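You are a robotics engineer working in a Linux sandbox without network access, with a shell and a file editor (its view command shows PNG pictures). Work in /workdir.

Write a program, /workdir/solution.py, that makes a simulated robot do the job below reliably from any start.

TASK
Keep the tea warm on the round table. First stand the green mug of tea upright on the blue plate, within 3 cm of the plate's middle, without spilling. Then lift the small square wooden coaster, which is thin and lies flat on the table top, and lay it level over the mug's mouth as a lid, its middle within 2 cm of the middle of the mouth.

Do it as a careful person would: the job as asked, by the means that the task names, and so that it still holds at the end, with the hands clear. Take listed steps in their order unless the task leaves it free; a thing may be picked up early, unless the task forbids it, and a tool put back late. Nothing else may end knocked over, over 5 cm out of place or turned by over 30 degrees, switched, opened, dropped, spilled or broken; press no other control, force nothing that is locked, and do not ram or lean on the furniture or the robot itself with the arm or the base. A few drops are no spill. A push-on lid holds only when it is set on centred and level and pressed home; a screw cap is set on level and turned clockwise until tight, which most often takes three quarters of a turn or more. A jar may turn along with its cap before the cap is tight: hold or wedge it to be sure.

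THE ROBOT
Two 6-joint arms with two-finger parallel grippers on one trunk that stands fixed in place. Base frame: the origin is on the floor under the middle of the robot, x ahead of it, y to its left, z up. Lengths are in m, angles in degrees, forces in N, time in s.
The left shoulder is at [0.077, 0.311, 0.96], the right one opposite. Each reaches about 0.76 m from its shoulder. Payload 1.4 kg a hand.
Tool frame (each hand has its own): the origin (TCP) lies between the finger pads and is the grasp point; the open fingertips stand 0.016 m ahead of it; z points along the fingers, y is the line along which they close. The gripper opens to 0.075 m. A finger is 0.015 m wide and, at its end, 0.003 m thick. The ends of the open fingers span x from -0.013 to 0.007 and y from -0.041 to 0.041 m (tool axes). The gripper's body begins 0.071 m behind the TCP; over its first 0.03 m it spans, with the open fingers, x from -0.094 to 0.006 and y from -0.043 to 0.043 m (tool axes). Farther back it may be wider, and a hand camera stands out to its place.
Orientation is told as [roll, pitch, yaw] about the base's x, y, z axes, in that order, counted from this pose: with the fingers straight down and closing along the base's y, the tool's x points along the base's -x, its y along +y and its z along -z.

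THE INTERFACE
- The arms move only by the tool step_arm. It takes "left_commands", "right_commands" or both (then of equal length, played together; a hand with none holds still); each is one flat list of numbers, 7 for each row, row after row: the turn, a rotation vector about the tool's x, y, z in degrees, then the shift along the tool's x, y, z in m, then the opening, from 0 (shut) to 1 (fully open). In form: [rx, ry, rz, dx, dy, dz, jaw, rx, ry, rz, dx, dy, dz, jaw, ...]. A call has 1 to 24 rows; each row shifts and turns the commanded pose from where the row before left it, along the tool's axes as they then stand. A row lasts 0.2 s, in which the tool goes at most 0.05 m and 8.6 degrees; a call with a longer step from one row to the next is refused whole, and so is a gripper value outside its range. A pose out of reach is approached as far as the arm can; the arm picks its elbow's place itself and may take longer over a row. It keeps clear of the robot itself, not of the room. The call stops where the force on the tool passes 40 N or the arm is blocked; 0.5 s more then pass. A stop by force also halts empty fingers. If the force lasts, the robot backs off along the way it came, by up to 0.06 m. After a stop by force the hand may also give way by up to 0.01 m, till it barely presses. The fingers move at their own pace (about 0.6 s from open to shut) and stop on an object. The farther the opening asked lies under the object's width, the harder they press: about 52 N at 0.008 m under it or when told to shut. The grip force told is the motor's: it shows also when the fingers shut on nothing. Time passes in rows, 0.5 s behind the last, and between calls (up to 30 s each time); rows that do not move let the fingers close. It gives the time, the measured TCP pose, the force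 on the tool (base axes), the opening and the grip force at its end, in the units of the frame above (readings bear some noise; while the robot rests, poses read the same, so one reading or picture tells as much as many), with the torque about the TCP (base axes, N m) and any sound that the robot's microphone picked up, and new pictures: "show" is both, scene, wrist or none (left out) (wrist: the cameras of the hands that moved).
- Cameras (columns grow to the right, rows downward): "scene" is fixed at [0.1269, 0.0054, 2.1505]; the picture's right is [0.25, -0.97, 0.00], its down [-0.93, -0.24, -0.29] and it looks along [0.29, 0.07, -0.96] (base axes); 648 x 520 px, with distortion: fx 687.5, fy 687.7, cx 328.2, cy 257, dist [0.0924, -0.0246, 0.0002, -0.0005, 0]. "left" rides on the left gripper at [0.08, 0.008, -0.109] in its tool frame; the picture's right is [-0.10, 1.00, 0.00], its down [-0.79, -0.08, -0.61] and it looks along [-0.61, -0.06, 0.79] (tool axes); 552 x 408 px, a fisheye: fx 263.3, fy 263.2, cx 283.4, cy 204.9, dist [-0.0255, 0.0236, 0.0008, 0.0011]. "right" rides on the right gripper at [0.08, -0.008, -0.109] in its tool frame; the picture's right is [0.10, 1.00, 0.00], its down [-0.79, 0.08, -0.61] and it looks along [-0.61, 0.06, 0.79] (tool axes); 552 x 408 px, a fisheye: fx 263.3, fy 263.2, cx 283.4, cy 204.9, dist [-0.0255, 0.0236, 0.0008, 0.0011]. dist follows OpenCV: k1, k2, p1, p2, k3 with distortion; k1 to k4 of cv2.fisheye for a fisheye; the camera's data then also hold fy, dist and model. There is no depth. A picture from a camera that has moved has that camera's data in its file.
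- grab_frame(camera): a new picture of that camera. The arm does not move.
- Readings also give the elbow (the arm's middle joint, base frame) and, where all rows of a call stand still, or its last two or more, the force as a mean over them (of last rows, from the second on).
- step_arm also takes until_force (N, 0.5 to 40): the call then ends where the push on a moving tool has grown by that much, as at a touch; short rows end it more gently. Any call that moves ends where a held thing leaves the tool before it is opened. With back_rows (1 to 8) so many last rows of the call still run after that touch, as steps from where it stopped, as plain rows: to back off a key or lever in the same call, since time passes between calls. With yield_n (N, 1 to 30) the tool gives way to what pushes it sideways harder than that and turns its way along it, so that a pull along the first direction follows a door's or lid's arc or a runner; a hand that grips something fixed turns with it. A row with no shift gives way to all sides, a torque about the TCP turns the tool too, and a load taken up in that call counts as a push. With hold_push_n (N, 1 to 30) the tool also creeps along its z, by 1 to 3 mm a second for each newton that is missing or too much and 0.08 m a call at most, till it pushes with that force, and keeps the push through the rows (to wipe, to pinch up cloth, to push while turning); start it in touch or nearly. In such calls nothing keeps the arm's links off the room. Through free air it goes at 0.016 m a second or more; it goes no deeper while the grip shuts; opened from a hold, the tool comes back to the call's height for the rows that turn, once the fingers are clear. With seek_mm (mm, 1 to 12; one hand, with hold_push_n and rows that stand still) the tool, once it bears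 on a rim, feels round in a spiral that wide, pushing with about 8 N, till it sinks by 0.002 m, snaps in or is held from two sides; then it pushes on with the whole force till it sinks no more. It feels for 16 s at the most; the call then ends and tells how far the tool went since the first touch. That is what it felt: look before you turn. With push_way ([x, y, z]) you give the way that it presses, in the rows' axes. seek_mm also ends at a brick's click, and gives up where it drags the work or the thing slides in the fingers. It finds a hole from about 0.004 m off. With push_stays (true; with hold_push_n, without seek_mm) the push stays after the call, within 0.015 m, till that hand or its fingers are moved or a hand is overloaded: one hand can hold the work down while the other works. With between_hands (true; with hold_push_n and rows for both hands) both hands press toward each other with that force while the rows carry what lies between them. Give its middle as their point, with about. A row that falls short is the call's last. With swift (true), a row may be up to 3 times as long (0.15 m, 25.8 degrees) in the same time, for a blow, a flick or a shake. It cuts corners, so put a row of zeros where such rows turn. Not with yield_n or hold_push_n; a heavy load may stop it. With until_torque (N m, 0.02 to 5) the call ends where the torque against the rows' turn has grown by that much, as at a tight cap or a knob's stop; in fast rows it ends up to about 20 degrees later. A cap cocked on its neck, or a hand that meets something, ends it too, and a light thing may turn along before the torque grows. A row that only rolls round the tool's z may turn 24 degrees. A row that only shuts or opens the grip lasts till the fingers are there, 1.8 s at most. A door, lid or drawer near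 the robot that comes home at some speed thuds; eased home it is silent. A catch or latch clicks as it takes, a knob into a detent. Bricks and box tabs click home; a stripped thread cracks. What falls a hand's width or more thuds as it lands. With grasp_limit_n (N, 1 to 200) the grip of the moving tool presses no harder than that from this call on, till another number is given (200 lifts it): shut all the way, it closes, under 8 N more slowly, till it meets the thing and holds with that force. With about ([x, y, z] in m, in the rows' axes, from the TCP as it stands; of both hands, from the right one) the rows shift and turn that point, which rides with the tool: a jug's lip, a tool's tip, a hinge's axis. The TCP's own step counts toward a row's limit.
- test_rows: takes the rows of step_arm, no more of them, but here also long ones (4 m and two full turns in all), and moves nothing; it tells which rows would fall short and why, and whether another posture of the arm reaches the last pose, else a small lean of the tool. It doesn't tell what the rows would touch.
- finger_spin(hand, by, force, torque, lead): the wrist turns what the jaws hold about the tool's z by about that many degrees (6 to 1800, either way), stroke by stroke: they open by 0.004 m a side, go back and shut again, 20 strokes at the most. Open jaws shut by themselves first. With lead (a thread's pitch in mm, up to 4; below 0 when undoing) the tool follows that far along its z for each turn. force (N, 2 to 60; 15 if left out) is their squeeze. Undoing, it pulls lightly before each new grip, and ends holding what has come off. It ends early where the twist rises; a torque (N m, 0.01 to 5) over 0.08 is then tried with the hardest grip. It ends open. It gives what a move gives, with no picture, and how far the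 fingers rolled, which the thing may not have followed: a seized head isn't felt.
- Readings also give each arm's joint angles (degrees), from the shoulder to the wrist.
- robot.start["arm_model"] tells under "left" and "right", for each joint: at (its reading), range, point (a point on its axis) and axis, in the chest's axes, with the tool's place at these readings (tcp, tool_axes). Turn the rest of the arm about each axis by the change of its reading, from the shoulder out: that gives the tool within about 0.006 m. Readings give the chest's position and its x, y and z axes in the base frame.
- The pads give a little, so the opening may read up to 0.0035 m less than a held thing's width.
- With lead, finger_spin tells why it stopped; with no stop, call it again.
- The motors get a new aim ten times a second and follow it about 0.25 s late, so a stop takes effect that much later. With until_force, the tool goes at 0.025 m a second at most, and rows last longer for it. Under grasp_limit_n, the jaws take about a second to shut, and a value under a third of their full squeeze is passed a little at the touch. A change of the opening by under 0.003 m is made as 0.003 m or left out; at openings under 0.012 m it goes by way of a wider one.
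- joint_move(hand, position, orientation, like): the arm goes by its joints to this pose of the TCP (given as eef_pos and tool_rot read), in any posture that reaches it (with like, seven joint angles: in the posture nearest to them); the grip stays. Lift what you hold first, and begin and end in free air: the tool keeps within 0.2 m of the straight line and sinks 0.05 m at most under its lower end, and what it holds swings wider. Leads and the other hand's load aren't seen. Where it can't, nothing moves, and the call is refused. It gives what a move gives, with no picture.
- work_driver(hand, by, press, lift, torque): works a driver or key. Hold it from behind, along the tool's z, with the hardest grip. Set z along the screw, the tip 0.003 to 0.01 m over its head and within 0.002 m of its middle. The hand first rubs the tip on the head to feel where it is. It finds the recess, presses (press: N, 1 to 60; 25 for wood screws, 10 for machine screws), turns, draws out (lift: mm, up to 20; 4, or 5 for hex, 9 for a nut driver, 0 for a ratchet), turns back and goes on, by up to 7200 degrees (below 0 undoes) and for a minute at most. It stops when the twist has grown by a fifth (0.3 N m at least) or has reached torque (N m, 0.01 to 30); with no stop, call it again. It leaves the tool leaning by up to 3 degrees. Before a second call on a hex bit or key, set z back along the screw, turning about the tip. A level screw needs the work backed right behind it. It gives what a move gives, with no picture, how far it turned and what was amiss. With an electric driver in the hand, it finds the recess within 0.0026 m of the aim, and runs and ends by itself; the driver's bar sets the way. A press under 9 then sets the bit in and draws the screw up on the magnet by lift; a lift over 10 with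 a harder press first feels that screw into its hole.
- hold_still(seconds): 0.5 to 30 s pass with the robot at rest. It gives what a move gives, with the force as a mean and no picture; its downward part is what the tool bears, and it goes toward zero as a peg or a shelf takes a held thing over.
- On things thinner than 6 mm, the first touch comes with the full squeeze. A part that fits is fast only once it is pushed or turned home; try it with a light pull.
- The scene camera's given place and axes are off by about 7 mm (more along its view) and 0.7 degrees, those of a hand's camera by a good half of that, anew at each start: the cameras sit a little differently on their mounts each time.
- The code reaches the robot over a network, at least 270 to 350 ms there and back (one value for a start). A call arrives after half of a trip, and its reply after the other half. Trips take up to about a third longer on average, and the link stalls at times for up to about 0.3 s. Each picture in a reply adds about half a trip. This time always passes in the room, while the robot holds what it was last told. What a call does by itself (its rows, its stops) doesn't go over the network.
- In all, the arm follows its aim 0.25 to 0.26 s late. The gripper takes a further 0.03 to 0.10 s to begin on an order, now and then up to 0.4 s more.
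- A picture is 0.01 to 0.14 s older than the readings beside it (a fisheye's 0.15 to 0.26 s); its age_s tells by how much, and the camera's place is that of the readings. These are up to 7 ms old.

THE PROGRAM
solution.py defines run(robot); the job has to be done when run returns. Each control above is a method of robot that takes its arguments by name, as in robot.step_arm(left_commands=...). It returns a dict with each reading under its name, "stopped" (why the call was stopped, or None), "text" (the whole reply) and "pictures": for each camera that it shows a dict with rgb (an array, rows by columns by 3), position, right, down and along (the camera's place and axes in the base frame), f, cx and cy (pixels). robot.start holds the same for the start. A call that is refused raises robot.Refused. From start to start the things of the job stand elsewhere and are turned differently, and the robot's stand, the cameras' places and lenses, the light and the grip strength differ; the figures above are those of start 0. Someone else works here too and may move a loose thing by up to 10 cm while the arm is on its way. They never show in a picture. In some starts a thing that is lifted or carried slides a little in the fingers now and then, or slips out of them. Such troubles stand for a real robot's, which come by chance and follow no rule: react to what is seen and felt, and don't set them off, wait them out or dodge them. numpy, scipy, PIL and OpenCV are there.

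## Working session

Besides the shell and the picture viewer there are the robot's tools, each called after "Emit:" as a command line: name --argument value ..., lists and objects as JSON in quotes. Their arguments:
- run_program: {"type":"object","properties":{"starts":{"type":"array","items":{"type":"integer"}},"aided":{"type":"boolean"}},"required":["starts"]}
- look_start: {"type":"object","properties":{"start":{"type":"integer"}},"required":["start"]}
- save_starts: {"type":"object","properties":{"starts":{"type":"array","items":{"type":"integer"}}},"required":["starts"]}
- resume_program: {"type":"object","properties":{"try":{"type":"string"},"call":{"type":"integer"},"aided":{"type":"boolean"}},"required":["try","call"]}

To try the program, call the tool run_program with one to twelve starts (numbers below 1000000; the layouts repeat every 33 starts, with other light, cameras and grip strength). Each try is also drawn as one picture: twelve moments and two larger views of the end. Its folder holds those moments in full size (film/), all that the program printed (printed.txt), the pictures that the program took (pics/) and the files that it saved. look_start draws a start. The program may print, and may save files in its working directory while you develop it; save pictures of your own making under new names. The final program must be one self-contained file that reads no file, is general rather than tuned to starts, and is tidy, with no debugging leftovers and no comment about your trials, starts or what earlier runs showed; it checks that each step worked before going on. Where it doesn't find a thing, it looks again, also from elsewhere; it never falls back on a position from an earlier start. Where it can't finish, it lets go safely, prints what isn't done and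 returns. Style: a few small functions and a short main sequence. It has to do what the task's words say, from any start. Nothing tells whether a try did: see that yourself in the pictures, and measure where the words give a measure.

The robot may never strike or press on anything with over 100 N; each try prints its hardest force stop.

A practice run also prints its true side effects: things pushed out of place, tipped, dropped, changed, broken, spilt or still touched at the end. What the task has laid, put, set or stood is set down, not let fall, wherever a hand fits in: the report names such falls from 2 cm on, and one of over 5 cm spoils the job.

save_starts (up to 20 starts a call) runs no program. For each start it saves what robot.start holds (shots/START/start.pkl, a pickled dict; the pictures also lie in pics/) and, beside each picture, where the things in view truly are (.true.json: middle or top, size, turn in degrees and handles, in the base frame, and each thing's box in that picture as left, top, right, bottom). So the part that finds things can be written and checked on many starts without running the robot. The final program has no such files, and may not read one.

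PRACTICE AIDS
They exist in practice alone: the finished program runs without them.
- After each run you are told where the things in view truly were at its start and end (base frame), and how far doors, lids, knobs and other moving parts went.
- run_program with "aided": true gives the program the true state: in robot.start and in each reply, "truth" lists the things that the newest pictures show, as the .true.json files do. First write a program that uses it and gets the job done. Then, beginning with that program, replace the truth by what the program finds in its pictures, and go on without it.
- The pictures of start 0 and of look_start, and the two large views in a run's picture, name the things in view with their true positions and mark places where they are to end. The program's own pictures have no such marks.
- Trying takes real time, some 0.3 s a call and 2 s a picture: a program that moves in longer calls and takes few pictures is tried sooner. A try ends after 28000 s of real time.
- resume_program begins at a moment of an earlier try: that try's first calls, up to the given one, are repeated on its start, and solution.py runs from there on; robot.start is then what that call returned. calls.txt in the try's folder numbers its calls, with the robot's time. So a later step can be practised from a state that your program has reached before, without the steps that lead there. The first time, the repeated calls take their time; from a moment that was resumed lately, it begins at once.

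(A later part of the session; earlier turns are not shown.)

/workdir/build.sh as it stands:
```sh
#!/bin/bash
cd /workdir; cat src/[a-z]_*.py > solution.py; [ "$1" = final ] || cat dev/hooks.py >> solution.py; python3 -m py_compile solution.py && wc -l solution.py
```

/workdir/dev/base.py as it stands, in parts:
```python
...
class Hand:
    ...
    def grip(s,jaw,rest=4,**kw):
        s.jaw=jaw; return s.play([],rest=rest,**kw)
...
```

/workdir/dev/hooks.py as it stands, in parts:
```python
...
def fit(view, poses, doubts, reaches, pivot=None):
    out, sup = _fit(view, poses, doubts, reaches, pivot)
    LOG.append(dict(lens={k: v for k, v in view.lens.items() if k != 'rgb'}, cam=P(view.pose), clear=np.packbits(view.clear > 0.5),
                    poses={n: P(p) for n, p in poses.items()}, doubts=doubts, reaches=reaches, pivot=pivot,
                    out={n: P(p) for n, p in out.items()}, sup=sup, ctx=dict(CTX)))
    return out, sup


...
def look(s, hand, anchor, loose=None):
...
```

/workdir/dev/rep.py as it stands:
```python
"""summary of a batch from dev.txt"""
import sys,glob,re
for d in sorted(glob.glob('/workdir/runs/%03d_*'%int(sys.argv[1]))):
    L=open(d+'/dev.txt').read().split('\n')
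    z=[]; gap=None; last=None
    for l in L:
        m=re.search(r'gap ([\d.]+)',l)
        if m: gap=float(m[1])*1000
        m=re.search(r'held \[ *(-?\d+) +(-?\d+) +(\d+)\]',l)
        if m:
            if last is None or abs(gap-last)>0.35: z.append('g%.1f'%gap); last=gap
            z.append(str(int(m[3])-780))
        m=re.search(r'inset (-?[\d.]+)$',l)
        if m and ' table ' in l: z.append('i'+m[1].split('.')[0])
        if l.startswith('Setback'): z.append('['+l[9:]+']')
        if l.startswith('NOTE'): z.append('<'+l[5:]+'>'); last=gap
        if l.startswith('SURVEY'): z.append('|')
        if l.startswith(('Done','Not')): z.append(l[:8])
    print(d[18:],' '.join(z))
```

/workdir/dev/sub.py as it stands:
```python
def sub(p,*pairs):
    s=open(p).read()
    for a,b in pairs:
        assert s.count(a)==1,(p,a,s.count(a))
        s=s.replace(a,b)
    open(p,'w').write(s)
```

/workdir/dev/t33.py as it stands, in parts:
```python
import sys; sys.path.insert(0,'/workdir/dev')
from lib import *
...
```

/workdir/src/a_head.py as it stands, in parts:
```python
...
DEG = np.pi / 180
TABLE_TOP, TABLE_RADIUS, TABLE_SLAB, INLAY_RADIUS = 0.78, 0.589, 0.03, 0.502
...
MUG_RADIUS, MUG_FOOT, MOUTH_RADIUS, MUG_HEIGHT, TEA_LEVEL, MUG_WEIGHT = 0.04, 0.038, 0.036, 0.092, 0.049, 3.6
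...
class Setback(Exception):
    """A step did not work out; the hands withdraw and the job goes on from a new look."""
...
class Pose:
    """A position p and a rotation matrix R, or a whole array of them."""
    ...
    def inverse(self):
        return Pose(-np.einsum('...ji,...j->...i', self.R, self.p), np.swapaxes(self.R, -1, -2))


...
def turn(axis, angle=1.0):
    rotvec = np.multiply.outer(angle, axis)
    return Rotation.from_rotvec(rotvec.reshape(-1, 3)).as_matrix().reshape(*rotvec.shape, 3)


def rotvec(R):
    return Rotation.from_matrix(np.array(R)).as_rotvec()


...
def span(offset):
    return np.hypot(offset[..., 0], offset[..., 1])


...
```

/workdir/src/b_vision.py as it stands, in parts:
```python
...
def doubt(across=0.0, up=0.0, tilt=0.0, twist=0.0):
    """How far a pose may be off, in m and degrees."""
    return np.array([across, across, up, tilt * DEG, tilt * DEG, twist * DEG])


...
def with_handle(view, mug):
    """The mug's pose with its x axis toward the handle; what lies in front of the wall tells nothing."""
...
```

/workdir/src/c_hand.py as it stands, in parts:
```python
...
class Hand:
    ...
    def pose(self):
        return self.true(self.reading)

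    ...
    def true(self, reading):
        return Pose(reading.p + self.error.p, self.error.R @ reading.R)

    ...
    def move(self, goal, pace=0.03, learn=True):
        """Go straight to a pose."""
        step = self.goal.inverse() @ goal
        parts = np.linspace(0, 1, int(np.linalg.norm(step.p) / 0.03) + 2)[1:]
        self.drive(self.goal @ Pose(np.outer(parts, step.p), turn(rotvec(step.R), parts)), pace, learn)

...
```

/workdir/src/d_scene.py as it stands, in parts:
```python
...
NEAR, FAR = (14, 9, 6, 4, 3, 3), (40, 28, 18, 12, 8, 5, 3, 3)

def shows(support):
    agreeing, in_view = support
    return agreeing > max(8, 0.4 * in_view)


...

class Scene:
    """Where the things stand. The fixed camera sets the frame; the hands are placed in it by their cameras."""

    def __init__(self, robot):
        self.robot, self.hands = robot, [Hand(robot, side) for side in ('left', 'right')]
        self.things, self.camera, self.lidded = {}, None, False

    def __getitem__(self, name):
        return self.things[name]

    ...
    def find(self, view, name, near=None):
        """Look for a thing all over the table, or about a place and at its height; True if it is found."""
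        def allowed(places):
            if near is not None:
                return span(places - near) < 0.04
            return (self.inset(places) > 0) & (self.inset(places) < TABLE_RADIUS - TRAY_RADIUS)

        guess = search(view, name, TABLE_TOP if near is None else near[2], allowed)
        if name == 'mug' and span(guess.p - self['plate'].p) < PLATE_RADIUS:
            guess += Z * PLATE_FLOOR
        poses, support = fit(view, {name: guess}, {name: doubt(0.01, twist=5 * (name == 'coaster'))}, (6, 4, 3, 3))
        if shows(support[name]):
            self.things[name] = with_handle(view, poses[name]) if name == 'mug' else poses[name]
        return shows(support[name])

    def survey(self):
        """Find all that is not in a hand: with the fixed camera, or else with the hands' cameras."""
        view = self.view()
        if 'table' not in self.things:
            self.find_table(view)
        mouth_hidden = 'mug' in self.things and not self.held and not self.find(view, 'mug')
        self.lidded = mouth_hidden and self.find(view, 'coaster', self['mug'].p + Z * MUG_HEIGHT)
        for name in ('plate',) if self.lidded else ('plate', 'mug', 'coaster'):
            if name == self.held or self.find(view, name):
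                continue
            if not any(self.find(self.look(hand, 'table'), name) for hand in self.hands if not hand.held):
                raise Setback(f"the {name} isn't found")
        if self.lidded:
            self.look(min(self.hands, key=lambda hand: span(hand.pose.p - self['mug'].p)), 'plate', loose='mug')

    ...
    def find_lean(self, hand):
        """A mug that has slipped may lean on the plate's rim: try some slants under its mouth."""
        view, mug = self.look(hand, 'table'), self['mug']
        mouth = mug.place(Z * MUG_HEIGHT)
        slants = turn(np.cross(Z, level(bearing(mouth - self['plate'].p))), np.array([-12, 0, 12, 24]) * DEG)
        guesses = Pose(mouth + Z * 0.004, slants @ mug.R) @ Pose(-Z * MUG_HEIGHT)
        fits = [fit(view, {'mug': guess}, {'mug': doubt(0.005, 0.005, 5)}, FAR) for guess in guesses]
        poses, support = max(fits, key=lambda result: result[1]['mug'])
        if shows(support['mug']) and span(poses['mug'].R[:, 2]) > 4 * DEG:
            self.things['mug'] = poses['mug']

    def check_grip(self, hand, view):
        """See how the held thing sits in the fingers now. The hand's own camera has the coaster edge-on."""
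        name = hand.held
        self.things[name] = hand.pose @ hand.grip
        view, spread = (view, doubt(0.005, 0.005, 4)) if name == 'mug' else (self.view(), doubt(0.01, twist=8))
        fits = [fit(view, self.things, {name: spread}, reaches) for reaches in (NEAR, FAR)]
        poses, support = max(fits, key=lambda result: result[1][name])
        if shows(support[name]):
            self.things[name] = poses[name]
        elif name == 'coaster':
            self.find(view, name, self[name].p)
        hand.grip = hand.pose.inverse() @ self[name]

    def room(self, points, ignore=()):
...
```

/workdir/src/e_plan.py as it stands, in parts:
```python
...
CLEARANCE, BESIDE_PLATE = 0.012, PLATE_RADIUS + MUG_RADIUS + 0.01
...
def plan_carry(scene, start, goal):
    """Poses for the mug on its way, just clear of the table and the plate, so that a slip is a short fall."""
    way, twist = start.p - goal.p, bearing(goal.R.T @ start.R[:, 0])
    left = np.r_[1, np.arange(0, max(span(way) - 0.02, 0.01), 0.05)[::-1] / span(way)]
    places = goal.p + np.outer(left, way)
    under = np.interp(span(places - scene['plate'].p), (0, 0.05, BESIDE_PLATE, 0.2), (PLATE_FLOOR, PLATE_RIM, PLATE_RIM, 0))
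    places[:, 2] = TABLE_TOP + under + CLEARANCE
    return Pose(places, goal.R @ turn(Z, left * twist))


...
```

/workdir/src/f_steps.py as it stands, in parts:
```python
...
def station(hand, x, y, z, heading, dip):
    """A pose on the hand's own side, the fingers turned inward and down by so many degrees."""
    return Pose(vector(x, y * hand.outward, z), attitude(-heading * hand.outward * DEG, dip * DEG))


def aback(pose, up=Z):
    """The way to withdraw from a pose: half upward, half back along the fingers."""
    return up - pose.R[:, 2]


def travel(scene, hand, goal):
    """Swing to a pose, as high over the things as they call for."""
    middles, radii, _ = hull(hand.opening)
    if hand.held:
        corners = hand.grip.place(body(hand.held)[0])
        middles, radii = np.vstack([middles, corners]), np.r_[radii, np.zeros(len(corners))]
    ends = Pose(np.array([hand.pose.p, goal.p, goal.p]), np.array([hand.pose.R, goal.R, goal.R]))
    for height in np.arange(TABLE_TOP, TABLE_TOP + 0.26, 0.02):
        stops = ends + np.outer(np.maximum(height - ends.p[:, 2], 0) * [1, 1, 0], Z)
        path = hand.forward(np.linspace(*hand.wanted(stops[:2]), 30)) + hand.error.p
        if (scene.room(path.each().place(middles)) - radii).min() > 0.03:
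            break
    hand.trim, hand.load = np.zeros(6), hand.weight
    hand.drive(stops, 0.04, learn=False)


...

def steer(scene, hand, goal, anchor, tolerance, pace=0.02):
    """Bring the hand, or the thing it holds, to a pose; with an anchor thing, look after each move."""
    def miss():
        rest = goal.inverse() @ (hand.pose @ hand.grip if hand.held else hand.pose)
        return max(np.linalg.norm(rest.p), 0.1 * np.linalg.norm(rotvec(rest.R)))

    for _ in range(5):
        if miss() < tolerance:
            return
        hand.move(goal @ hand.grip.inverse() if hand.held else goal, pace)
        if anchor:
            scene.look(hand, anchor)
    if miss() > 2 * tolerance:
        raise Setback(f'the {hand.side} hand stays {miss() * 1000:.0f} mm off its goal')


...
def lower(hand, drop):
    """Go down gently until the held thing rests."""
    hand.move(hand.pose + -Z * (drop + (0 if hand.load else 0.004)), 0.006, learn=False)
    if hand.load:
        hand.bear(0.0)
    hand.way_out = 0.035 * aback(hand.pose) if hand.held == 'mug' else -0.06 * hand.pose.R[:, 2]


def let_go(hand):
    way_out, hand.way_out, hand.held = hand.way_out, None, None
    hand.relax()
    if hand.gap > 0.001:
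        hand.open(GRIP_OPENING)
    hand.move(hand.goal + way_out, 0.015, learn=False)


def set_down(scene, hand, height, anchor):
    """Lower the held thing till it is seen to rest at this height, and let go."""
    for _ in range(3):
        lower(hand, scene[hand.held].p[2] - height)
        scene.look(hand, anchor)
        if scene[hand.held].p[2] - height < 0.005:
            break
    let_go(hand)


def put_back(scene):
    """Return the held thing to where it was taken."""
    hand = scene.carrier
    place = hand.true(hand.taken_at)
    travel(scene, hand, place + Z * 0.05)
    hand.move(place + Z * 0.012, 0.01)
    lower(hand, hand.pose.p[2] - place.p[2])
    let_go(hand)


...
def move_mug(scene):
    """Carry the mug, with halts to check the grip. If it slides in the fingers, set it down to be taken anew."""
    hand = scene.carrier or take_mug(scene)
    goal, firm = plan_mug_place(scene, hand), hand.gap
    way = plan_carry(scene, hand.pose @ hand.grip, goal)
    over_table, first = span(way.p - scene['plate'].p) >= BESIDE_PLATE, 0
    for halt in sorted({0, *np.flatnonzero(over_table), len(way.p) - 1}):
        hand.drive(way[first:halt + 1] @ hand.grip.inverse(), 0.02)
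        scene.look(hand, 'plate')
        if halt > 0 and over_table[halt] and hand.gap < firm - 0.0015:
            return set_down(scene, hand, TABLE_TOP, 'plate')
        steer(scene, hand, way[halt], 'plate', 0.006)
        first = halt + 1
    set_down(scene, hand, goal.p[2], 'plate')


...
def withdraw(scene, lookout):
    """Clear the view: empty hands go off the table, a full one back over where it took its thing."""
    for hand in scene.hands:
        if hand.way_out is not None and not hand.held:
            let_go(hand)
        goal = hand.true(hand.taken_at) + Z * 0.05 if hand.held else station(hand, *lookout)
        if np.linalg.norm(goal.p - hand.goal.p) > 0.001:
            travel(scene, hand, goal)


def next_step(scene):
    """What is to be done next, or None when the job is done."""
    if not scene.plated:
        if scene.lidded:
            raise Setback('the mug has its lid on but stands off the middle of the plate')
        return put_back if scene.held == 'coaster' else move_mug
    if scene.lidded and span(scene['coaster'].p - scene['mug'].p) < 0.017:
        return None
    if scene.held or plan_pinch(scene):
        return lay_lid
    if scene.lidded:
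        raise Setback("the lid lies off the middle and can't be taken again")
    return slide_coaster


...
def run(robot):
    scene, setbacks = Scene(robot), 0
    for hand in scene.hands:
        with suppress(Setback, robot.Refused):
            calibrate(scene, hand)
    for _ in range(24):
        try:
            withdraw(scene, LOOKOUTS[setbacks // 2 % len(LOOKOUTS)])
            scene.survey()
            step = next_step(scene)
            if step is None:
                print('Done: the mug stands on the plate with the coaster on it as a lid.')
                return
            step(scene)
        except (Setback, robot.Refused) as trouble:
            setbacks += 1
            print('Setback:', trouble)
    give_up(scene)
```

```bash
cd /workdir && cp -r src old/src_024 && cat > /tmp/e1.py <<'EOF'
import sys; sys.path.insert(0,'/workdir/dev')
from sub import sub
sub('src/d_scene.py',
('''def shows(support):
    agreeing, in_view = support
    return agreeing > max(8, 0.4 * in_view)
''','''def shows(support, share=0.4):
    agreeing, in_view = support
    return agreeing > max(8, share * in_view)
'''),
('''        if shows(support[name]):
            self.things[name] = with_handle(view, poses[name]) if name == 'mug' else poses[name]
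        return shows(support[name])
''','''        found = shows(support[name], 0.55 if name == 'coaster' else 0.4)
        if found:
            self.things[name] = with_handle(view, poses[name]) if name == 'mug' else poses[name]
        return found
'''),
('''        """Find all that is not in a hand: with the fixed camera, or else with the hands' cameras."""
''','''        """Find all that is not in a hand: with the fixed camera, or else with the hands' cameras.

        An arm that holds something may hide the rest, which is then checked as the hand goes on.
        """
'''),
('''            if not any(self.find(self.look(hand, 'table'), name) for hand in self.hands if not hand.held):
''','''            others = (self.look(hand, 'table') for hand in self.hands if not hand.held)
            if not any(self.find(other, name) for other in others) and not self.held:
'''),
('''        if hand.held:
            self.check_grip(hand, view)
        return view
''','''        if hand.held:
            self.things[hand.held] = self.held_mug(hand, view) if hand.held == 'mug' else self.held_coaster(hand)
            hand.grip = hand.pose.inverse() @ self[hand.held]
        return view
'''),
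('''    def check_grip(self, hand, view):
        """See how the held thing sits in the fingers now. The hand's own camera has the coaster edge-on."""
        name = hand.held
        self.things[name] = hand.pose @ hand.grip
        view, spread = (view, doubt(0.005, 0.005, 4)) if name == 'mug' else (self.view(), doubt(0.01, twist=8))
        fits = [fit(view, self.things, {name: spread}, reaches) for reaches in (NEAR, FAR)]
        poses, support = max(fits, key=lambda result: result[1][name])
        if shows(support[name]):
            self.things[name] = poses[name]
        elif name == 'coaster':
            self.find(view, name, self[name].p)
        hand.grip = hand.pose.inverse() @ self[name]
''','''    def held_mug(self, hand, view):
        """Where the mug hangs now. If it fits far better so, it has swung about the finger pads."""
        hung = hand.pose @ Pose(np.zeros(3), turn(Y, np.array([0, -15, 15]) * DEG)) @ hand.grip
        fits = [refit(view, 'mug', guess, doubt(0.005, 0.005, 4)) for guess in hung]
        mug, support = fits[np.argmax([agreeing for _, (agreeing, _) in fits] * np.array([1.25, 1, 1]))]
        return mug if shows(support) else hung[0]

    def held_coaster(self, hand):
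        """Where the coaster is now, by the fixed camera: the hand's own has it edge-on."""
        view, self.things['coaster'] = self.view(), hand.pose @ hand.grip
        coaster, support = refit(view, 'coaster', self['coaster'], doubt(0.01, twist=8))
        if shows(support):
            return coaster
        self.find(view, 'coaster', self['coaster'].p)
        return self['coaster']
'''),
('''class Scene:
''','''def refit(view, name, guess, spread):
    """The best fit of one thing near a guess, and its support."""
    fits = [fit(view, {name: guess}, {name: spread}, reaches) for reaches in (NEAR, FAR)]
    poses, support = max(fits, key=lambda result: result[1][name])
    return poses[name], support[name]


class Scene:
'''),
('''        fits = [fit(view, {'mug': guess}, {'mug': doubt(0.005, 0.005, 5)}, FAR) for guess in guesses]
        poses, support = max(fits, key=lambda result: result[1]['mug'])
        if shows(support['mug']) and span(poses['mug'].R[:, 2]) > 4 * DEG:
            self.things['mug'] = poses['mug']
''','''        fits = [refit(view, 'mug', guess, doubt(0.005, 0.005, 5)) for guess in guesses]
        mug, support = max(fits, key=lambda result: result[1])
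        if shows(support) and span(mug.R[:, 2]) > 4 * DEG:
            self.things['mug'] = mug
'''))
sub('src/e_plan.py',
('''    return Pose(places, goal.R @ turn(Z, left * twist))
''','''    return Pose(places, np.array([start.R, *goal.R @ turn(Z, left[1:] * twist)]))
'''))
sub('src/f_steps.py',
('''def steer(scene, hand, goal, anchor, tolerance, pace=0.02):
    """Bring the hand, or the thing it holds, to a pose; with an anchor thing, look after each move."""
    def miss():
        rest = goal.inverse() @ (hand.pose @ hand.grip if hand.held else hand.pose)
        return max(np.linalg.norm(rest.p), 0.1 * np.linalg.norm(rotvec(rest.R)))

    for _ in range(5):
        if miss() < tolerance:
            return
        hand.move(goal @ hand.grip.inverse() if hand.held else goal, pace)
        if anchor:
            scene.look(hand, anchor)
    if miss() > 2 * tolerance:
        raise Setback(f'the {hand.side} hand stays {miss() * 1000:.0f} mm off its goal')
''','''def approach(scene, hand, goal, anchor, tolerance, pace=0.02):
    """Bring the hand, or what it holds, toward a pose and tell the miss; with an anchor, look after each move."""
    for moves_left in range(5, -1, -1):
        rest = goal.inverse() @ (hand.pose @ hand.grip if hand.held else hand.pose)
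        miss = max(np.linalg.norm(rest.p), 0.1 * np.linalg.norm(rotvec(rest.R)))
        if miss < tolerance or not moves_left:
            return miss
        hand.move(goal @ hand.grip.inverse() if hand.held else goal, pace)
        if anchor:
            scene.look(hand, anchor)


def steer(scene, hand, goal, anchor, tolerance, pace=0.02):
    """Approach a pose that has to be reached."""
    miss = approach(scene, hand, goal, anchor, tolerance, pace)
    if miss > 2 * tolerance:
        raise Setback(f'the {hand.side} hand stays {miss * 1000:.0f} mm off its goal')
'''),
('''    """Lower the held thing till it is seen to rest at this height, and let go."""
    for _ in range(3):
        lower(hand, scene[hand.held].p[2] - height)
        scene.look(hand, anchor)
        if scene[hand.held].p[2] - height < 0.005:
            break
    let_go(hand)
''','''    """Lower the held thing till it is seen to rest at this height or sinks no more, and let go."""
    def air():
        thing = scene[hand.held]
        return thing.p[2] - height - (MUG_FOOT * span(thing.R[:, 2]) if hand.held == 'mug' else 0)

    for _ in range(3):
        drop = air()
        lower(hand, drop)
        scene.look(hand, anchor)
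        if not 0.005 < air() < drop - 0.002:
            break
    let_go(hand)
'''),
('''    travel(scene, hand, place + Z * 0.05)
''','''    travel(scene, hand, place + 0.035 * aback(place))
'''),
('''    """Carry the mug, with halts to check the grip. If it slides in the fingers, set it down to be taken anew."""
''','''    """Carry the mug, with halts to check on it. If it slides or strays, set it down to be taken anew."""
'''),
('''        if halt > 0 and over_table[halt] and hand.gap < firm - 0.0015:
            return set_down(scene, hand, TABLE_TOP, 'plate')
        steer(scene, hand, way[halt], 'plate', 0.006)
''','''        amiss = hand.gap < firm - 0.0015 and over_table[halt] and halt > 0
        amiss = amiss or approach(scene, hand, way[halt], 'plate', 0.006) > CLEARANCE
        if amiss and over_table[halt] and halt > 0:
            return set_down(scene, hand, TABLE_TOP, 'plate')
'''),
('''        goal = hand.true(hand.taken_at) + Z * 0.05 if hand.held else station(hand, *lookout)
''','''        goal = hand.true(hand.taken_at + 0.035 * aback(hand.taken_at)) if hand.held else station(hand, *lookout)
'''),
('''            step = next_step(scene)
''','''            step = put_back if scene.held and setbacks > 2 else next_step(scene)
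'''),
('''            step(scene)
        except''','''            step(scene)
            setbacks = 0
        except'''))
EOF
python3 /tmp/e1.py && grep -n "check_grip" -r src dev/hooks.py; ./build.sh
```

```text
1277 solution.py
```

```bash
cd /workdir && cat > /tmp/e2.py <<'EOF'
import sys; sys.path.insert(0,'/workdir/dev')
from sub import sub
sub('src/f_steps.py',
('''        amiss = hand.gap < firm - 0.0015 and over_table[halt] and halt > 0
        amiss = amiss or approach(scene, hand, way[halt], 'plate', 0.006) > CLEARANCE
        if amiss and over_table[halt] and halt > 0:
''','''        miss = approach(scene, hand, way[halt], 'plate', 0.006)
        if halt > 0 and over_table[halt] and (miss > CLEARANCE or hand.gap < firm - 0.0015):
'''))
EOF
python3 /tmp/e2.py && ./build.sh && awk 'length>120{print FILENAME": "FNR": "length}' src/*.py
```

```text
1276 solution.py
src/b_vision.py: 113: 124
src/b_vision.py: 214: 121
src/c_hand.py: 3: 123
src/c_hand.py: 23: 130
src/c_hand.py: 113: 126
src/c_hand.py: 134: 121
src/e_plan.py: 92: 124
```

Emit:
run_program --starts '[31,19,12,9,4,5,6,7]' --aided true

```text
start 31: the program ran to its end; ended at 246 s after 137 calls; force stops 0; side effects: something was spilt; picture: runs/025_start31/film.png
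truly, at the start (base frame, m): green mug middle [0.648, 0.232, 0.826], turned -90.0 degrees; waffle plate top [0.691, -0.048, 0.786], turned 165.0 degrees; wooden coaster middle [0.663, -0.248, 0.783], turned 59.0 degrees
truly, at the end (base frame, m): green mug middle [0.692, -0.055, 0.832], turned -106.0 degrees; waffle plate top [0.691, -0.048, 0.786], turned 165.0 degrees; wooden coaster middle [0.688, -0.031, 0.881], turned -5.0 degrees
truly, parts that move: bamboo turntable turns from 0 (shut) to 360 (open) degrees: 0 at the start, 0 to 0 on the way, 0 at the end
Setback: the mug has left the fingers

start 19: the program ran to its end; ended at 165 s after 96 calls; force stops 0; side effects: none; picture: runs/025_start19/film.png
truly, at the start (base frame, m): green mug middle [0.511, 0.195, 0.826], turned -90.0 degrees; waffle plate top [0.616, -0.098, 0.786], turned -97.0 degrees; wooden coaster middle [0.565, -0.284, 0.783], turned -87.0 degrees; side plate middle [0.616, -0.098, 0.79], turned -97.0 degrees
truly, at the end (base frame, m): green mug middle [0.611, -0.11, 0.832], turned -121.0 degrees; waffle plate top [0.616, -0.098, 0.786], turned -97.0 degrees; wooden coaster middle [0.615, -0.089, 0.881], turned -155.0 degrees
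truly, parts that move: bamboo turntable turns from 0 (shut) to 360 (open) degrees: 0 at the start, 0 to 0 on the way, 0 at the end

start 12: the program ran to its end; ended at 163 s after 90 calls; force stops 0; side effects: none; picture: runs/025_start12/film.png
truly, at the start (base frame, m): green mug middle [0.561, 0.208, 0.826], turned -90.0 degrees; waffle plate top [0.546, -0.056, 0.786], turned -5.0 degrees; wooden coaster middle [0.593, -0.24, 0.783], turned -60.0 degrees; side plate middle [0.546, -0.056, 0.79], turned -5.0 degrees
truly, at the end (base frame, m): green mug middle [0.55, -0.078, 0.832], turned -100.0 degrees; waffle plate top [0.546, -0.056, 0.786], turned -5.0 degrees; wooden coaster middle [0.546, -0.055, 0.881], turned -121.0 degrees
truly, parts that move: bamboo turntable turns from 0 (shut) to 360 (open) degrees: 0 at the start, 0 to 0 on the way, 0 at the end

start 9: the program ran to its end; ended at 252 s after 141 calls; force stops 0; side effects: none; picture: runs/025_start9/film.png
truly, at the start (base frame, m): green mug middle [0.642, 0.15, 0.826], turned -90.0 degrees; waffle plate top [0.73, -0.082, 0.786], turned -100.0 degrees; wooden coaster middle [0.573, -0.295, 0.783], turned 173.0 degrees
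truly, at the end (base frame, m): green mug middle [0.724, -0.099, 0.832], turned -114.0 degrees; waffle plate top [0.73, -0.082, 0.786], turned -100.0 degrees; wooden coaster middle [0.723, -0.08, 0.881], turned 109.0 degrees
truly, parts that move: bamboo turntable turns from 0 (shut) to 360 (open) degrees: 0 at the start, 0 to 0 on the way, 0 at the end

start 4: the program ran to its end; ended at 212 s after 123 calls; force stops 0; side effects: none; picture: runs/025_start4/film.png
truly, at the start (base frame, m): green mug middle [0.626, 0.216, 0.826], turned -90.0 degrees; waffle plate top [0.577, -0.002, 0.786], turned -87.0 degrees; wooden coaster middle [0.614, -0.174, 0.783], turned 92.0 degrees; side plate middle [0.577, -0.002, 0.79], turned -87.0 degrees
truly, at the end (base frame, m): green mug middle [0.576, -0.015, 0.832], turned -107.0 degrees; waffle plate top [0.577, -0.002, 0.786], turned -87.0 degrees; wooden coaster middle [0.584, 0.001, 0.881], turned 2.0 degrees
truly, parts that move: bamboo turntable turns from 0 (shut) to 360 (open) degrees: 0 at the start, 0 to 0 on the way, 0 at the end

start 5: the program ran to its end; ended at 155 s after 88 calls; force stops 0; side effects: none; picture: runs/025_start5/film.png
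truly, at the start (base frame, m): green mug middle [0.67, 0.139, 0.826], turned -90.0 degrees; waffle plate top [0.538, -0.058, 0.786], turned -3.0 degrees; wooden coaster middle [0.637, -0.294, 0.783], turned -28.0 degrees; side plate middle [0.538, -0.058, 0.79], turned -3.0 degrees
truly, at the end (base frame, m): green mug middle [0.538, -0.074, 0.832], turned -110.0 degrees; waffle plate top [0.538, -0.058, 0.786], turned -3.0 degrees; wooden coaster middle [0.541, -0.051, 0.881], turned -84.0 degrees
truly, parts that move: bamboo turntable turns from 0 (shut) to 360 (open) degrees: 0 at the start, 0 to 0 on the way, 0 at the end

start 6: the program ran to its end; ended at 155 s after 90 calls; force stops 0; side effects: none; picture: runs/025_start6/film.png
truly, at the start (base frame, m): green mug middle [0.6, 0.187, 0.826], turned -90.0 degrees; waffle plate top [0.539, -0.011, 0.786], turned 97.0 degrees; wooden coaster middle [0.586, -0.264, 0.783], turned -147.0 degrees; side plate middle [0.539, -0.011, 0.79], turned 97.0 degrees
truly, at the end (base frame, m): green mug middle [0.539, -0.03, 0.832], turned -110.0 degrees; waffle plate top [0.539, -0.011, 0.786], turned 97.0 degrees; wooden coaster middle [0.534, -0.003, 0.881], turned 156.0 degrees
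truly, parts that move: bamboo turntable turns from 0 (shut) to 360 (open) degrees: 0 at the start, 0 to 0 on the way, 0 at the end

start 7: the program ran to its end; ended at 186 s after 101 calls; force stops 0; side effects: none; picture: runs/025_start7/film.png
truly, at the start (base frame, m): green mug middle [0.622, 0.266, 0.826], turned -90.0 degrees; waffle plate top [0.516, 0.016, 0.786], turned 140.0 degrees; wooden coaster middle [0.582, -0.242, 0.783], turned -11.0 degrees; side plate middle [0.516, 0.016, 0.79], turned 140.0 degrees
truly, at the end (base frame, m): green mug middle [0.514, -0.001, 0.832], turned -127.0 degrees; waffle plate top [0.516, 0.016, 0.786], turned 140.0 degrees; wooden coaster middle [0.526, 0.022, 0.881], turned -92.0 degrees
truly, parts that move: bamboo turntable turns from 0 (shut) to 360 (open) degrees: 0 at the start, 0 to 0 on the way, 0 at the end
Setback: the right hand doesn't see the coaster where it was
Setback: a pose is out of reach
```

```bash
cd /workdir && python3 dev/rep.py 25 | cut -c1-520; cat runs/025_start31/printed.txt; grep -n "" runs/025_start31/dev.txt | cut -c1-250 | sed -n 50,110p
```

```text
start12 | <dip 50 gap 0.0077> 8 17 9 12 30 g6.7 17 11 | <press dip 60> i107 i48 i24 i21 i13 | g4.6 66 139 127 109 100 | Done: th
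start19 | <dip 35 gap 0.0080> 8 7 9 11 11 13 35 23 9 | <press dip 60> i88 i35 i30 i28 | g4.6 57 140 126 108 100 | Done: th
start31 | <dip 55 gap 0.0076> 8 16 5 12 10 12 21 3 | <lean [568  69 780] [0. 0.] 72/114 63/113 24/118 26/118 true tilt 0> <dip 37 gap 0.0070> g6.2 8 [the mug has left the fingers] | <dip 37 gap 0.0079> g7.1 6 20 33 g5.9 16 g4.6 13 | <press dip 58> i77 i37 i29 i28 | g4.6 53 141 127 108 98 | Done: th
start4 | <dip 53 gap 0.0070> 2 17 11 32 18 9 | <press dip 60> i133 i73 i38 i31 i31 i30 i28 | g4.6 56 132 126 114 100 | 149 153 130 109 97 | Done: th
start5 | <dip 48 gap 0.0073> 12 7 30 20 10 | <press dip 60> i78 i36 i30 i30 i26 | g4.6 56 143 127 113 101 | Done: th
start6 | <dip 57 gap 0.0064> 8 13 11 26 19 8 | <press dip 60> i113 i54 i26 i22 i21 i20 | g4.5 63 146 131 110 100 | Done: th
start7 | <dip 58 gap 0.0076> 5 21 7 13 10 8 g7.1 29 20 10 | [the right hand doesn't see the coaster where it was] | <press dip 60> i114 i52 i33 i28 | g4.6 54 140 128 112 101 [a pose is out of reach] | Done: th
start9 | <dip 51 gap 0.0075> 11 14 3 13 11 10 13 4 | <dip 27 gap 0.0085> g7.5 4 g7.0 10 31 4 | <lean [601  14 780] [0. 0.] 68/99 70/99 15/109 18/110 true tilt 0> <dip 25 gap 0.0089> 23 26 27 20 7 | <press dip 60> i43 i34 i28 | g4.5 59 141 126 107 98 | Done: th
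Setback: the mug has left the fingers
50: 46 t84 r move/drive/drive [530  80 909] miss [ 0 -2  1] F [-3.9, -2.3, 0.2] gap 0.0400 trim [0. 0. 0. 0. 0. 0.]  q [ 39.8  41.  -13.   97.2   1.   -0.4]
51:   look 047_right mug err [  4 -12 -13] [-2.2  2.  -0.7] chg [ 0 -1  0] miss [-1 -2  1] [-0.1 -0.   0.2] t94/111 p43/43 m78/116 c0/0|t94/111 p43/43 m78/116 c0/0  
52: 48 t87 r move/drive/drive [547  96 865] miss [0 0 1] F [-9.6, -7.7, 1.1] gap 0.0400 trim [ 0.   0.2 -0.2  0.1 -0.   0.1]  q [ 40.   49.8 -17.9  93.2   0.8  -0.3]
53:   look 049_right mug err [  4 -14 -14] [-2.2  1.8 -0.3] chg [ 0 -2 -1] miss [ 0 -2  1] [-0.  -0.2  0.7] t68/71 p40/41 m60/78 c0/0|t68/71 p40/41 m61/78 c0/0  
54: 50 t90 r pinch/pinch/open [549  96 867] miss [ 3 -1  3] F [-3.6, -2.5, 0.1] gap 0.0070 trim [ 0.   0.2 -0.1 -0.1 -0.   0.2]  q [ 40.   49.7 -17.9  92.4   0.7  -0.3]
55: 51 t91 r pinch/pinch/relax [550  95 867] miss [0 0 0] F [0.8, 0.7, 0.1] gap 0.0070 trim [0. 0. 0. 0. 0. 0.]  q [ 39.9  49.7 -18.   92.5   0.6  -0.4]
56: 52 t93 r move/drive/drive [550  96 870] miss [1 0 3] F [8.0, 5.4, -4.2] gap 0.0070 trim [0. 0. 0. 0. 0. 0.]  q [ 40.   49.5 -18.   92.4   0.3  -0.5]
57:NOTE dip 37 gap 0.0070
58: 53 t95 r move_mug/drive/drive [547  92 876] miss [ -3  -3 -10] F [4.1, 3.0, -7.8] gap 0.0062 trim [0. 0. 0. 0. 0. 0.]  q [ 40.   48.7 -19.3  96.1   0.3  -0.5]
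59:   look 054_right plate err [  1 -15 -16] [-2.3  2.6 -0.3] chg [-3 -1 -1] miss [ -6  -4 -11] [-1.1  2.  -0.1] t71/73 p39/39 c0/0|t71/73 p39/39 c0/0|m44/69|m40/69|m79/104|m79/104|m24/66|m24/66 held [577  73 788] tilt [-5.3 -5.5] grip [ 60 -35  65] 
60: 56 t99 r move/drive/drive [562 104 930] miss [0 0 0] F [-1.6, -0.9, -0.9] gap 0.0000 trim [0. 0. 0. 0. 0. 0.]  q [ 40.4  52.6 -38.8 111.3  -1.4  -1.9]
61:Setback: the mug has left the fingers
62: 57 t100 r withdraw/let_go/relax [562 104 930] miss [0 0 0] F [-0.6, -0.1, -0.1] gap 0.0000 trim [0. 0. 0. 0. 0. 0.]  q [ 40.4  52.5 -38.6 111.1  -1.4  -1.8]
63: 58 t103 r move/drive/drive [542  85 987] miss [ 1 -1  0] F [9.3, 7.8, 0.6] gap 0.0000 trim [0. 0. 0. 0. 0. 0.]  q [ 40.2  44.2 -36.8 117.8  -1.2  -1.9]
64: 59 t108 r travel/drive/drive [ 332 -430 1033] miss [2 0 3] F [-0.1, 0.0, 0.8] gap 0.0000 trim [0. 0. 0. 0. 0. 0.]  q [-32.8  -8.6   9.4 156.4  28.  -47.1]
65:SURVEY {'table': ([1061, -33, 780], 0), 'plate': ([690, -56, 780], 0), 'mug': ([574, 92, 780], -99), 'coaster': ([662, -256, 780], 59)} inset 132 m34/38 p89/89 m34/38 c39/49
66:TRUTH {'green mug': ([0.572, 0.083, 0.826], -99.0, 0), 'waffle plate': ([0.691, -0.048, 0.786], 165.0, None), 'wooden coaster': ([0.663, -0.248, 0.783], 59.0, 0)}
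67: 61 t114 r travel/drive/drive [515  87 966] miss [-1 -1  6] F [-0.5, -0.3, 0.1] gap 0.0400 trim [0. 0. 0. 0. 0. 0.]  q [ 41.6  37.6 -20.3 106.9  -0.2  -0.1]
68:   look 062_right mug err [  3 -10 -14] [-2.3  1.7 -0.7] chg [2 5 1] miss [1 4 7] [ 0.  -1.2 -0.2] t99/122 p40/40 m76/101 c0/0|t98/122 p41/40 m76/101 c0/0  
69: 63 t118 r travel/drive/drive [525  97 944] miss [-1  1  8] F [-1.3, -0.3, -0.6] gap 0.0400 trim [0. 0. 0. 0. 0. 0.]  q [ 41.2  40.6 -19.9 103.6   0.8   0. ]
70:   look 064_right mug err [  3 -10 -14] [-2.3  1.8 -0.6] chg [0 0 1] miss [-1  1  8] [ 0.6 -0.7  0.2] t101/119 p43/43 m74/107 c0/0|t101/119 p43/43 m74/107 c0/0  
71: 65 t120 r move/drive/drive [534 105 910] miss [-1  0  1] F [-6.9, -5.4, -0.3] gap 0.0400 trim [0. 0. 0. 0. 0. 0.]  q [ 41.1  45.6 -21.1 100.5   0.8   0.1]
72:   look 066_right mug err [  2 -11 -14] [-2.3  1.9 -0.5] chg [ 0 -1  0] miss [-2 -1  2] [ 0.2 -0.1  0.3] t94/110 p39/39 m77/116 c0/0|t94/110 p39/39 m77/116 c0/0  
73: 67 t124 r move/drive/drive [552 120 865] miss [-1  1  1] F [-6.7, -6.7, 0.4] gap 0.0400 trim [-0.   0.2 -0.3  0.2 -0.   0. ]  q [ 41.2  54.8 -27.3  97.6   0.7   0.2]
74:   look 068_right mug err [  2 -13 -15] [-2.2  1.8 -0.1] chg [ 0 -2 -1] miss [-1 -1  0] [ 0.1 -0.   0.5] t65/70 p28/28 m63/77 c0/0|t64/70 p28/28 m64/77 c0/0  
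75: 69 t127 r pinch/pinch/open [553 118 865] miss [ 1 -1  2] F [-3.4, -3.9, 1.8] gap 0.0079 trim [-0.1  0.2 -0.2  0.1 -0.   0. ]  q [ 41.1  54.8 -27.4  97.2   0.5   0. ]
76: 70 t128 r pinch/pinch/relax [553 119 866] miss [-1  0  1] F [1.5, 0.4, 1.2] gap 0.0079 trim [0. 0. 0. 0. 0. 0.]  q [ 41.2  54.7 -27.3  97.3   0.5  -0. ]
77: 71 t130 r move/drive/drive [554 118 868] miss [0 0 2] F [-8.6, -7.4, -4.1] gap 0.0079 trim [0. 0. 0. 0. 0. 0.]  q [ 41.2  54.5 -27.3  97.2   0.4  -0.1]
78:NOTE dip 37 gap 0.0079
79: 72 t132 r move_mug/drive/drive [551 117 873] miss [-3 -2 -8] F [6.7, 5.4, -7.4] gap 0.0071 trim [0. 0. 0. 0. 0. 0.]  q [ 41.2  54.2 -28.9 100.5   0.5  -0.1]
80:   look 073_right plate err [  1 -15 -17] [-2.3  2.5 -0.1] chg [-2 -2 -2] miss [-4 -4 -9] [-0.9  1.8 -0.1] t66/65 p31/31 c0/0|t66/65 p31/31 c0/0|m49/69|m58/76|m55/105|m57/108|m23/66|m23/66 held [575  91 786] tilt [-0.1 -1.8] grip [ 63 -35  57] 
81: 74 t134 r move/drive/drive [551 115 883] miss [ 1 -2  2] F [-9.4, -9.2, -5.6] gap 0.0071 trim [-0.  -0.2  0.  -0.4 -0.  -0. ]  q [ 41.5  54.3 -31.9 103.7  -0.9  -0.8]
82:   look 075_right plate err [  1 -16 -15] [-2.3  2.5 -0.1] chg [ 1 -2  2] miss [ 1 -3  4] [ 0.4  0.1 -0.3] t71/73 p34/34 c0/0|t71/73 p35/34 c0/0|m65/75|m65/75|m48/111|m48/111|m34/69|m34/69 held [579  90 800] tilt [-1.9 -1.8] grip [ 62 -35  58] 
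83: 76 t137 r move_mug/drive/drive [574  89 897] miss [ 0 -1  1] F [-12.5, -10.0, -6.9] gap 0.0071 trim [ 0.1 -0.  -0.1 -0.3 -0.1 -0.1]  q [ 38.2  56.9 -41.3 112.9   1.1  -2.4]
84:   look 077_right plate err [ -1 -14 -14] [-2.2  2.6 -0.2] chg [-2  2  1] miss [-2  2  2] [ 0.2 -0.   0.1] t89/97 p31/31 c0/0|t89/97 p31/31 c0/0|m66/76|m66/76|m48/113|m48/115|m39/69|m37/69 held [598  65 813] tilt [-0.3 -0.1] grip [ 62 -35  59] 
85: 78 t141 r move_mug/drive/drive [667 -28 882] miss [-1 -1 -1] F [-7.3, -2.4, -5.0] gap 0.0059 trim [ 0.1  0.1 -0.4 -0.2 -0.2 -0.1]  q [ 23.7  66.5 -56.5 119.4   8.2  -7.9]
86:   look 079_right plate err [ -3 -12 -13] [-1.4  3.  -0.3] chg [-3  2  1] miss [-4  1  0] [ 0.6  0.4 -0.3] t111/121 p46/46 c0/0|t109/121 p45/46 c0/0|m66/78|m66/78|m78/107|m78/107|m36/69|m35/69 held [689 -51 796] tilt [-0.8 -2.4] grip [ 61 -34  63]
87: 80 t144 r move/drive/drive [668 -24 882] miss [4 2 7] F [12.4, 4.7, -1.7] gap 0.0046 trim [ 0.1  0.4 -1.   0.2 -0.1 -0.1]  q [ 23.8  66.7 -56.  117.7   8.   -8. ]
88: 81 t146 r move/drive/drive [665 -25 880] miss [1 1 5] F [13.7, 6.5, 1.1] gap 0.0046 trim [ 0.1  0.4 -1.   0.2 -0.1 -0.1]  q [ 23.8  65.6 -53.8 116.9   8.1  -7.9]
89:   look 082_right plate err [ -3 -12 -12] [-1.3  2.8 -0.4] chg [1 0 1] miss [1 1 6] [ 0.2 -0.8 -0.1] t109/120 p45/45 c0/0|t109/120 p45/45 c0/0|m68/106|m68/106|m53/110|m79/107|m37/69|m36/69 held [693 -48 793] tilt [-3.  -4.2] grip [ 60 -33  66] 
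90: 83 t149 r set_down/let_go/relax [665 -26 881] miss [ 0 -1  0] F [6.5, 4.1, 1.3] gap 0.0046 trim [0. 0. 0. 0. 0. 0.]  q [ 23.7  65.6 -53.7 116.9   8.1  -7.9]
91: 84 t150 r set_down/let_go/open [665 -26 880] miss [ 0  0 -1] F [-3.5, -0.9, -1.0] gap 0.0395 trim [0. 0. 0. 0. 0. 0.]  q [ 23.7  65.6 -53.8 117.1   8.2  -7.9]
92: 85 t153 r move/drive/drive [643 -40 939] miss [-1  1 -1] F [-1.7, 0.1, -1.0] gap 0.0395 trim [0. 0. 0. 0. 0. 0.]  q [ 23.4  54.6 -45.9 120.1   8.2  -8. ]
93: 86 t158 r travel/drive/drive [ 331 -432 1033] miss [ 1 -2  3] F [0.6, 0.5, 1.5] gap 0.0395 trim [0. 0. 0. 0. 0. 0.]  q [-32.7  -8.3   9.9 155.1  27.2 -47.4]
94:SURVEY {'table': ([1061, -33, 780], 0), 'plate': ([690, -56, 780], 0), 'mug': ([696, -46, 786], -105), 'coaster': ([662, -256, 780], 59)} inset 133 m32/34 p89/89 m32/34 c38/49
95:TRUTH {'green mug': ([0.692, -0.055, 0.832], -106.0, 0), 'waffle plate': ([0.691, -0.048, 0.786], 165.0, None), 'wooden coaster': ([0.663, -0.248, 0.783], 59.0, 0)}
96: 88 t163 r travel/drive/drive [ 636 -252  909] miss [-1  0  4] F [-12.5, -0.2, -3.4] gap 0.0000 trim [0. 0. 0. 0. 0. 0.]  q [  6.1  52.  -42.8 135.6  -2.1   5.2]
97:   look 089_right coaster err [-3 -7 -7] [-0.2  2.5 -0.6] chg [-1  5  6] miss [-2  4  9] [ 1.1 -0.8 -0. ] t156/209 p75/75 m74/109 c71/78|t157/209 p75/75 m73/109 c71/78  
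98: 90 t167 r move/drive/drive [ 658 -250  831] miss [-1  2  1] F [-10.0, -1.6, 0.2] gap 0.0000 trim [0. 0. 0. 0. 0. 0.]  q [  5.8  62.1 -43.2 126.7  -2.4   4.4]
99:   look 091_right coaster err [-4 -6 -6] [-0.3  2.8 -0.7] chg [-1  1  1] miss [-2  3  2] [0.2 0.4 0.1] t122/145 p48/52 m61/76 c66/77|t121/145 p48/52 m61/76 c66/77  
100: 92 t170 r move/drive/drive [ 667 -252  806] miss [ 1 -1  2] F [-9.2, -0.2, 0.0] gap 0.0000 trim [-0.   0.1 -0.1 -0.1 -0.1 -0. ]  q [  5.4  66.4 -45.4 124.1  -2.4   4. ]
101: 93 t171 r move/drive/drive [ 667 -252  801] miss [ 1  0 -2] F [8.2, 0.8, 6.0] gap 0.0000 trim [-0.   0.1 -0.1 -0.1 -0.1 -0. ]  q [  5.4  66.5 -44.5 123.1  -2.4   3.9]
102:NOTE press dip 58
103: 94 t174 r move/drive/drive [ 617 -282  802] miss [ 1  2 -2] F [7.9, 1.9, 2.3] gap 0.0000 trim [-0.   0.1 -0.1 -0.1 -0.1 -0. ]  q [  2.3  51.4 -15.5 109.1   0.1   1.5]
104:   look 095_right table err [-3 -5 -5] [-0.   2.5 -0.7] chg [1 1 1] miss [ 2  4 -1] [ 0.9 -0.5  0.4] t79/130 p47/47 m50/69 c62/71|t80/130 p47/47 m52/69 c62/71  inset 77.1
105: 96 t177 r move/drive/drive [ 586 -306  802] miss [ 2  4 -1] F [8.8, 0.9, 1.3] gap 0.0000 trim [-0.   0.1 -0.1 -0.1 -0.1 -0. ]  q [ -0.4  44.3  -2.4 103.2   1.2  -0.8]
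106:   look 097_right table err [-3 -6 -4] [ 0.2  2.6 -0.3] chg [ 0 -1  1] miss [2 3 0] [ 0.7 -0.4  0.6] t89/145 p51/52 m37/64 c70/71|t89/144 p51/51 m35/65 c70/71  inset 37.1
107: 98 t179 r move/drive/drive [ 578 -312  804] miss [2 2 0] F [5.6, 0.5, 2.5] gap 0.0000 trim [-0.   0.1 -0.1 -0.1 -0.1 -0. ]  q [ -1.   42.6   0.9 101.2   1.2  -1.3]
108:   look 099_right table err [-3 -6 -4] [ 0.3  2.6 -0.2] chg [0 0 0] miss [2 2 0] [ 0.6 -0.7  0.5] t73/141 p53/52 m36/63 c68/71|t75/141 p52/53 m34/63 c68/71  inset 29.9
109:100 t182 r move/drive/drive [ 574 -313  804] miss [2 2 0] F [5.7, 0.0, 1.7] gap 0.0000 trim [-0.   0.1 -0.1 -0.1 -0.1 -0. ]  q [ -0.9  42.    1.9 100.9   0.8  -1. ]
110:   look 101_right table err [-3 -6 -4] [ 0.3  2.5 -0.2] chg [0 0 0] miss [2 2 0] [ 0.4 -0.6  0.1] t82/142 p53/53 m41/63 c68/70|t78/143 p53/52 m40/63 c68/70  inset 28.6
```

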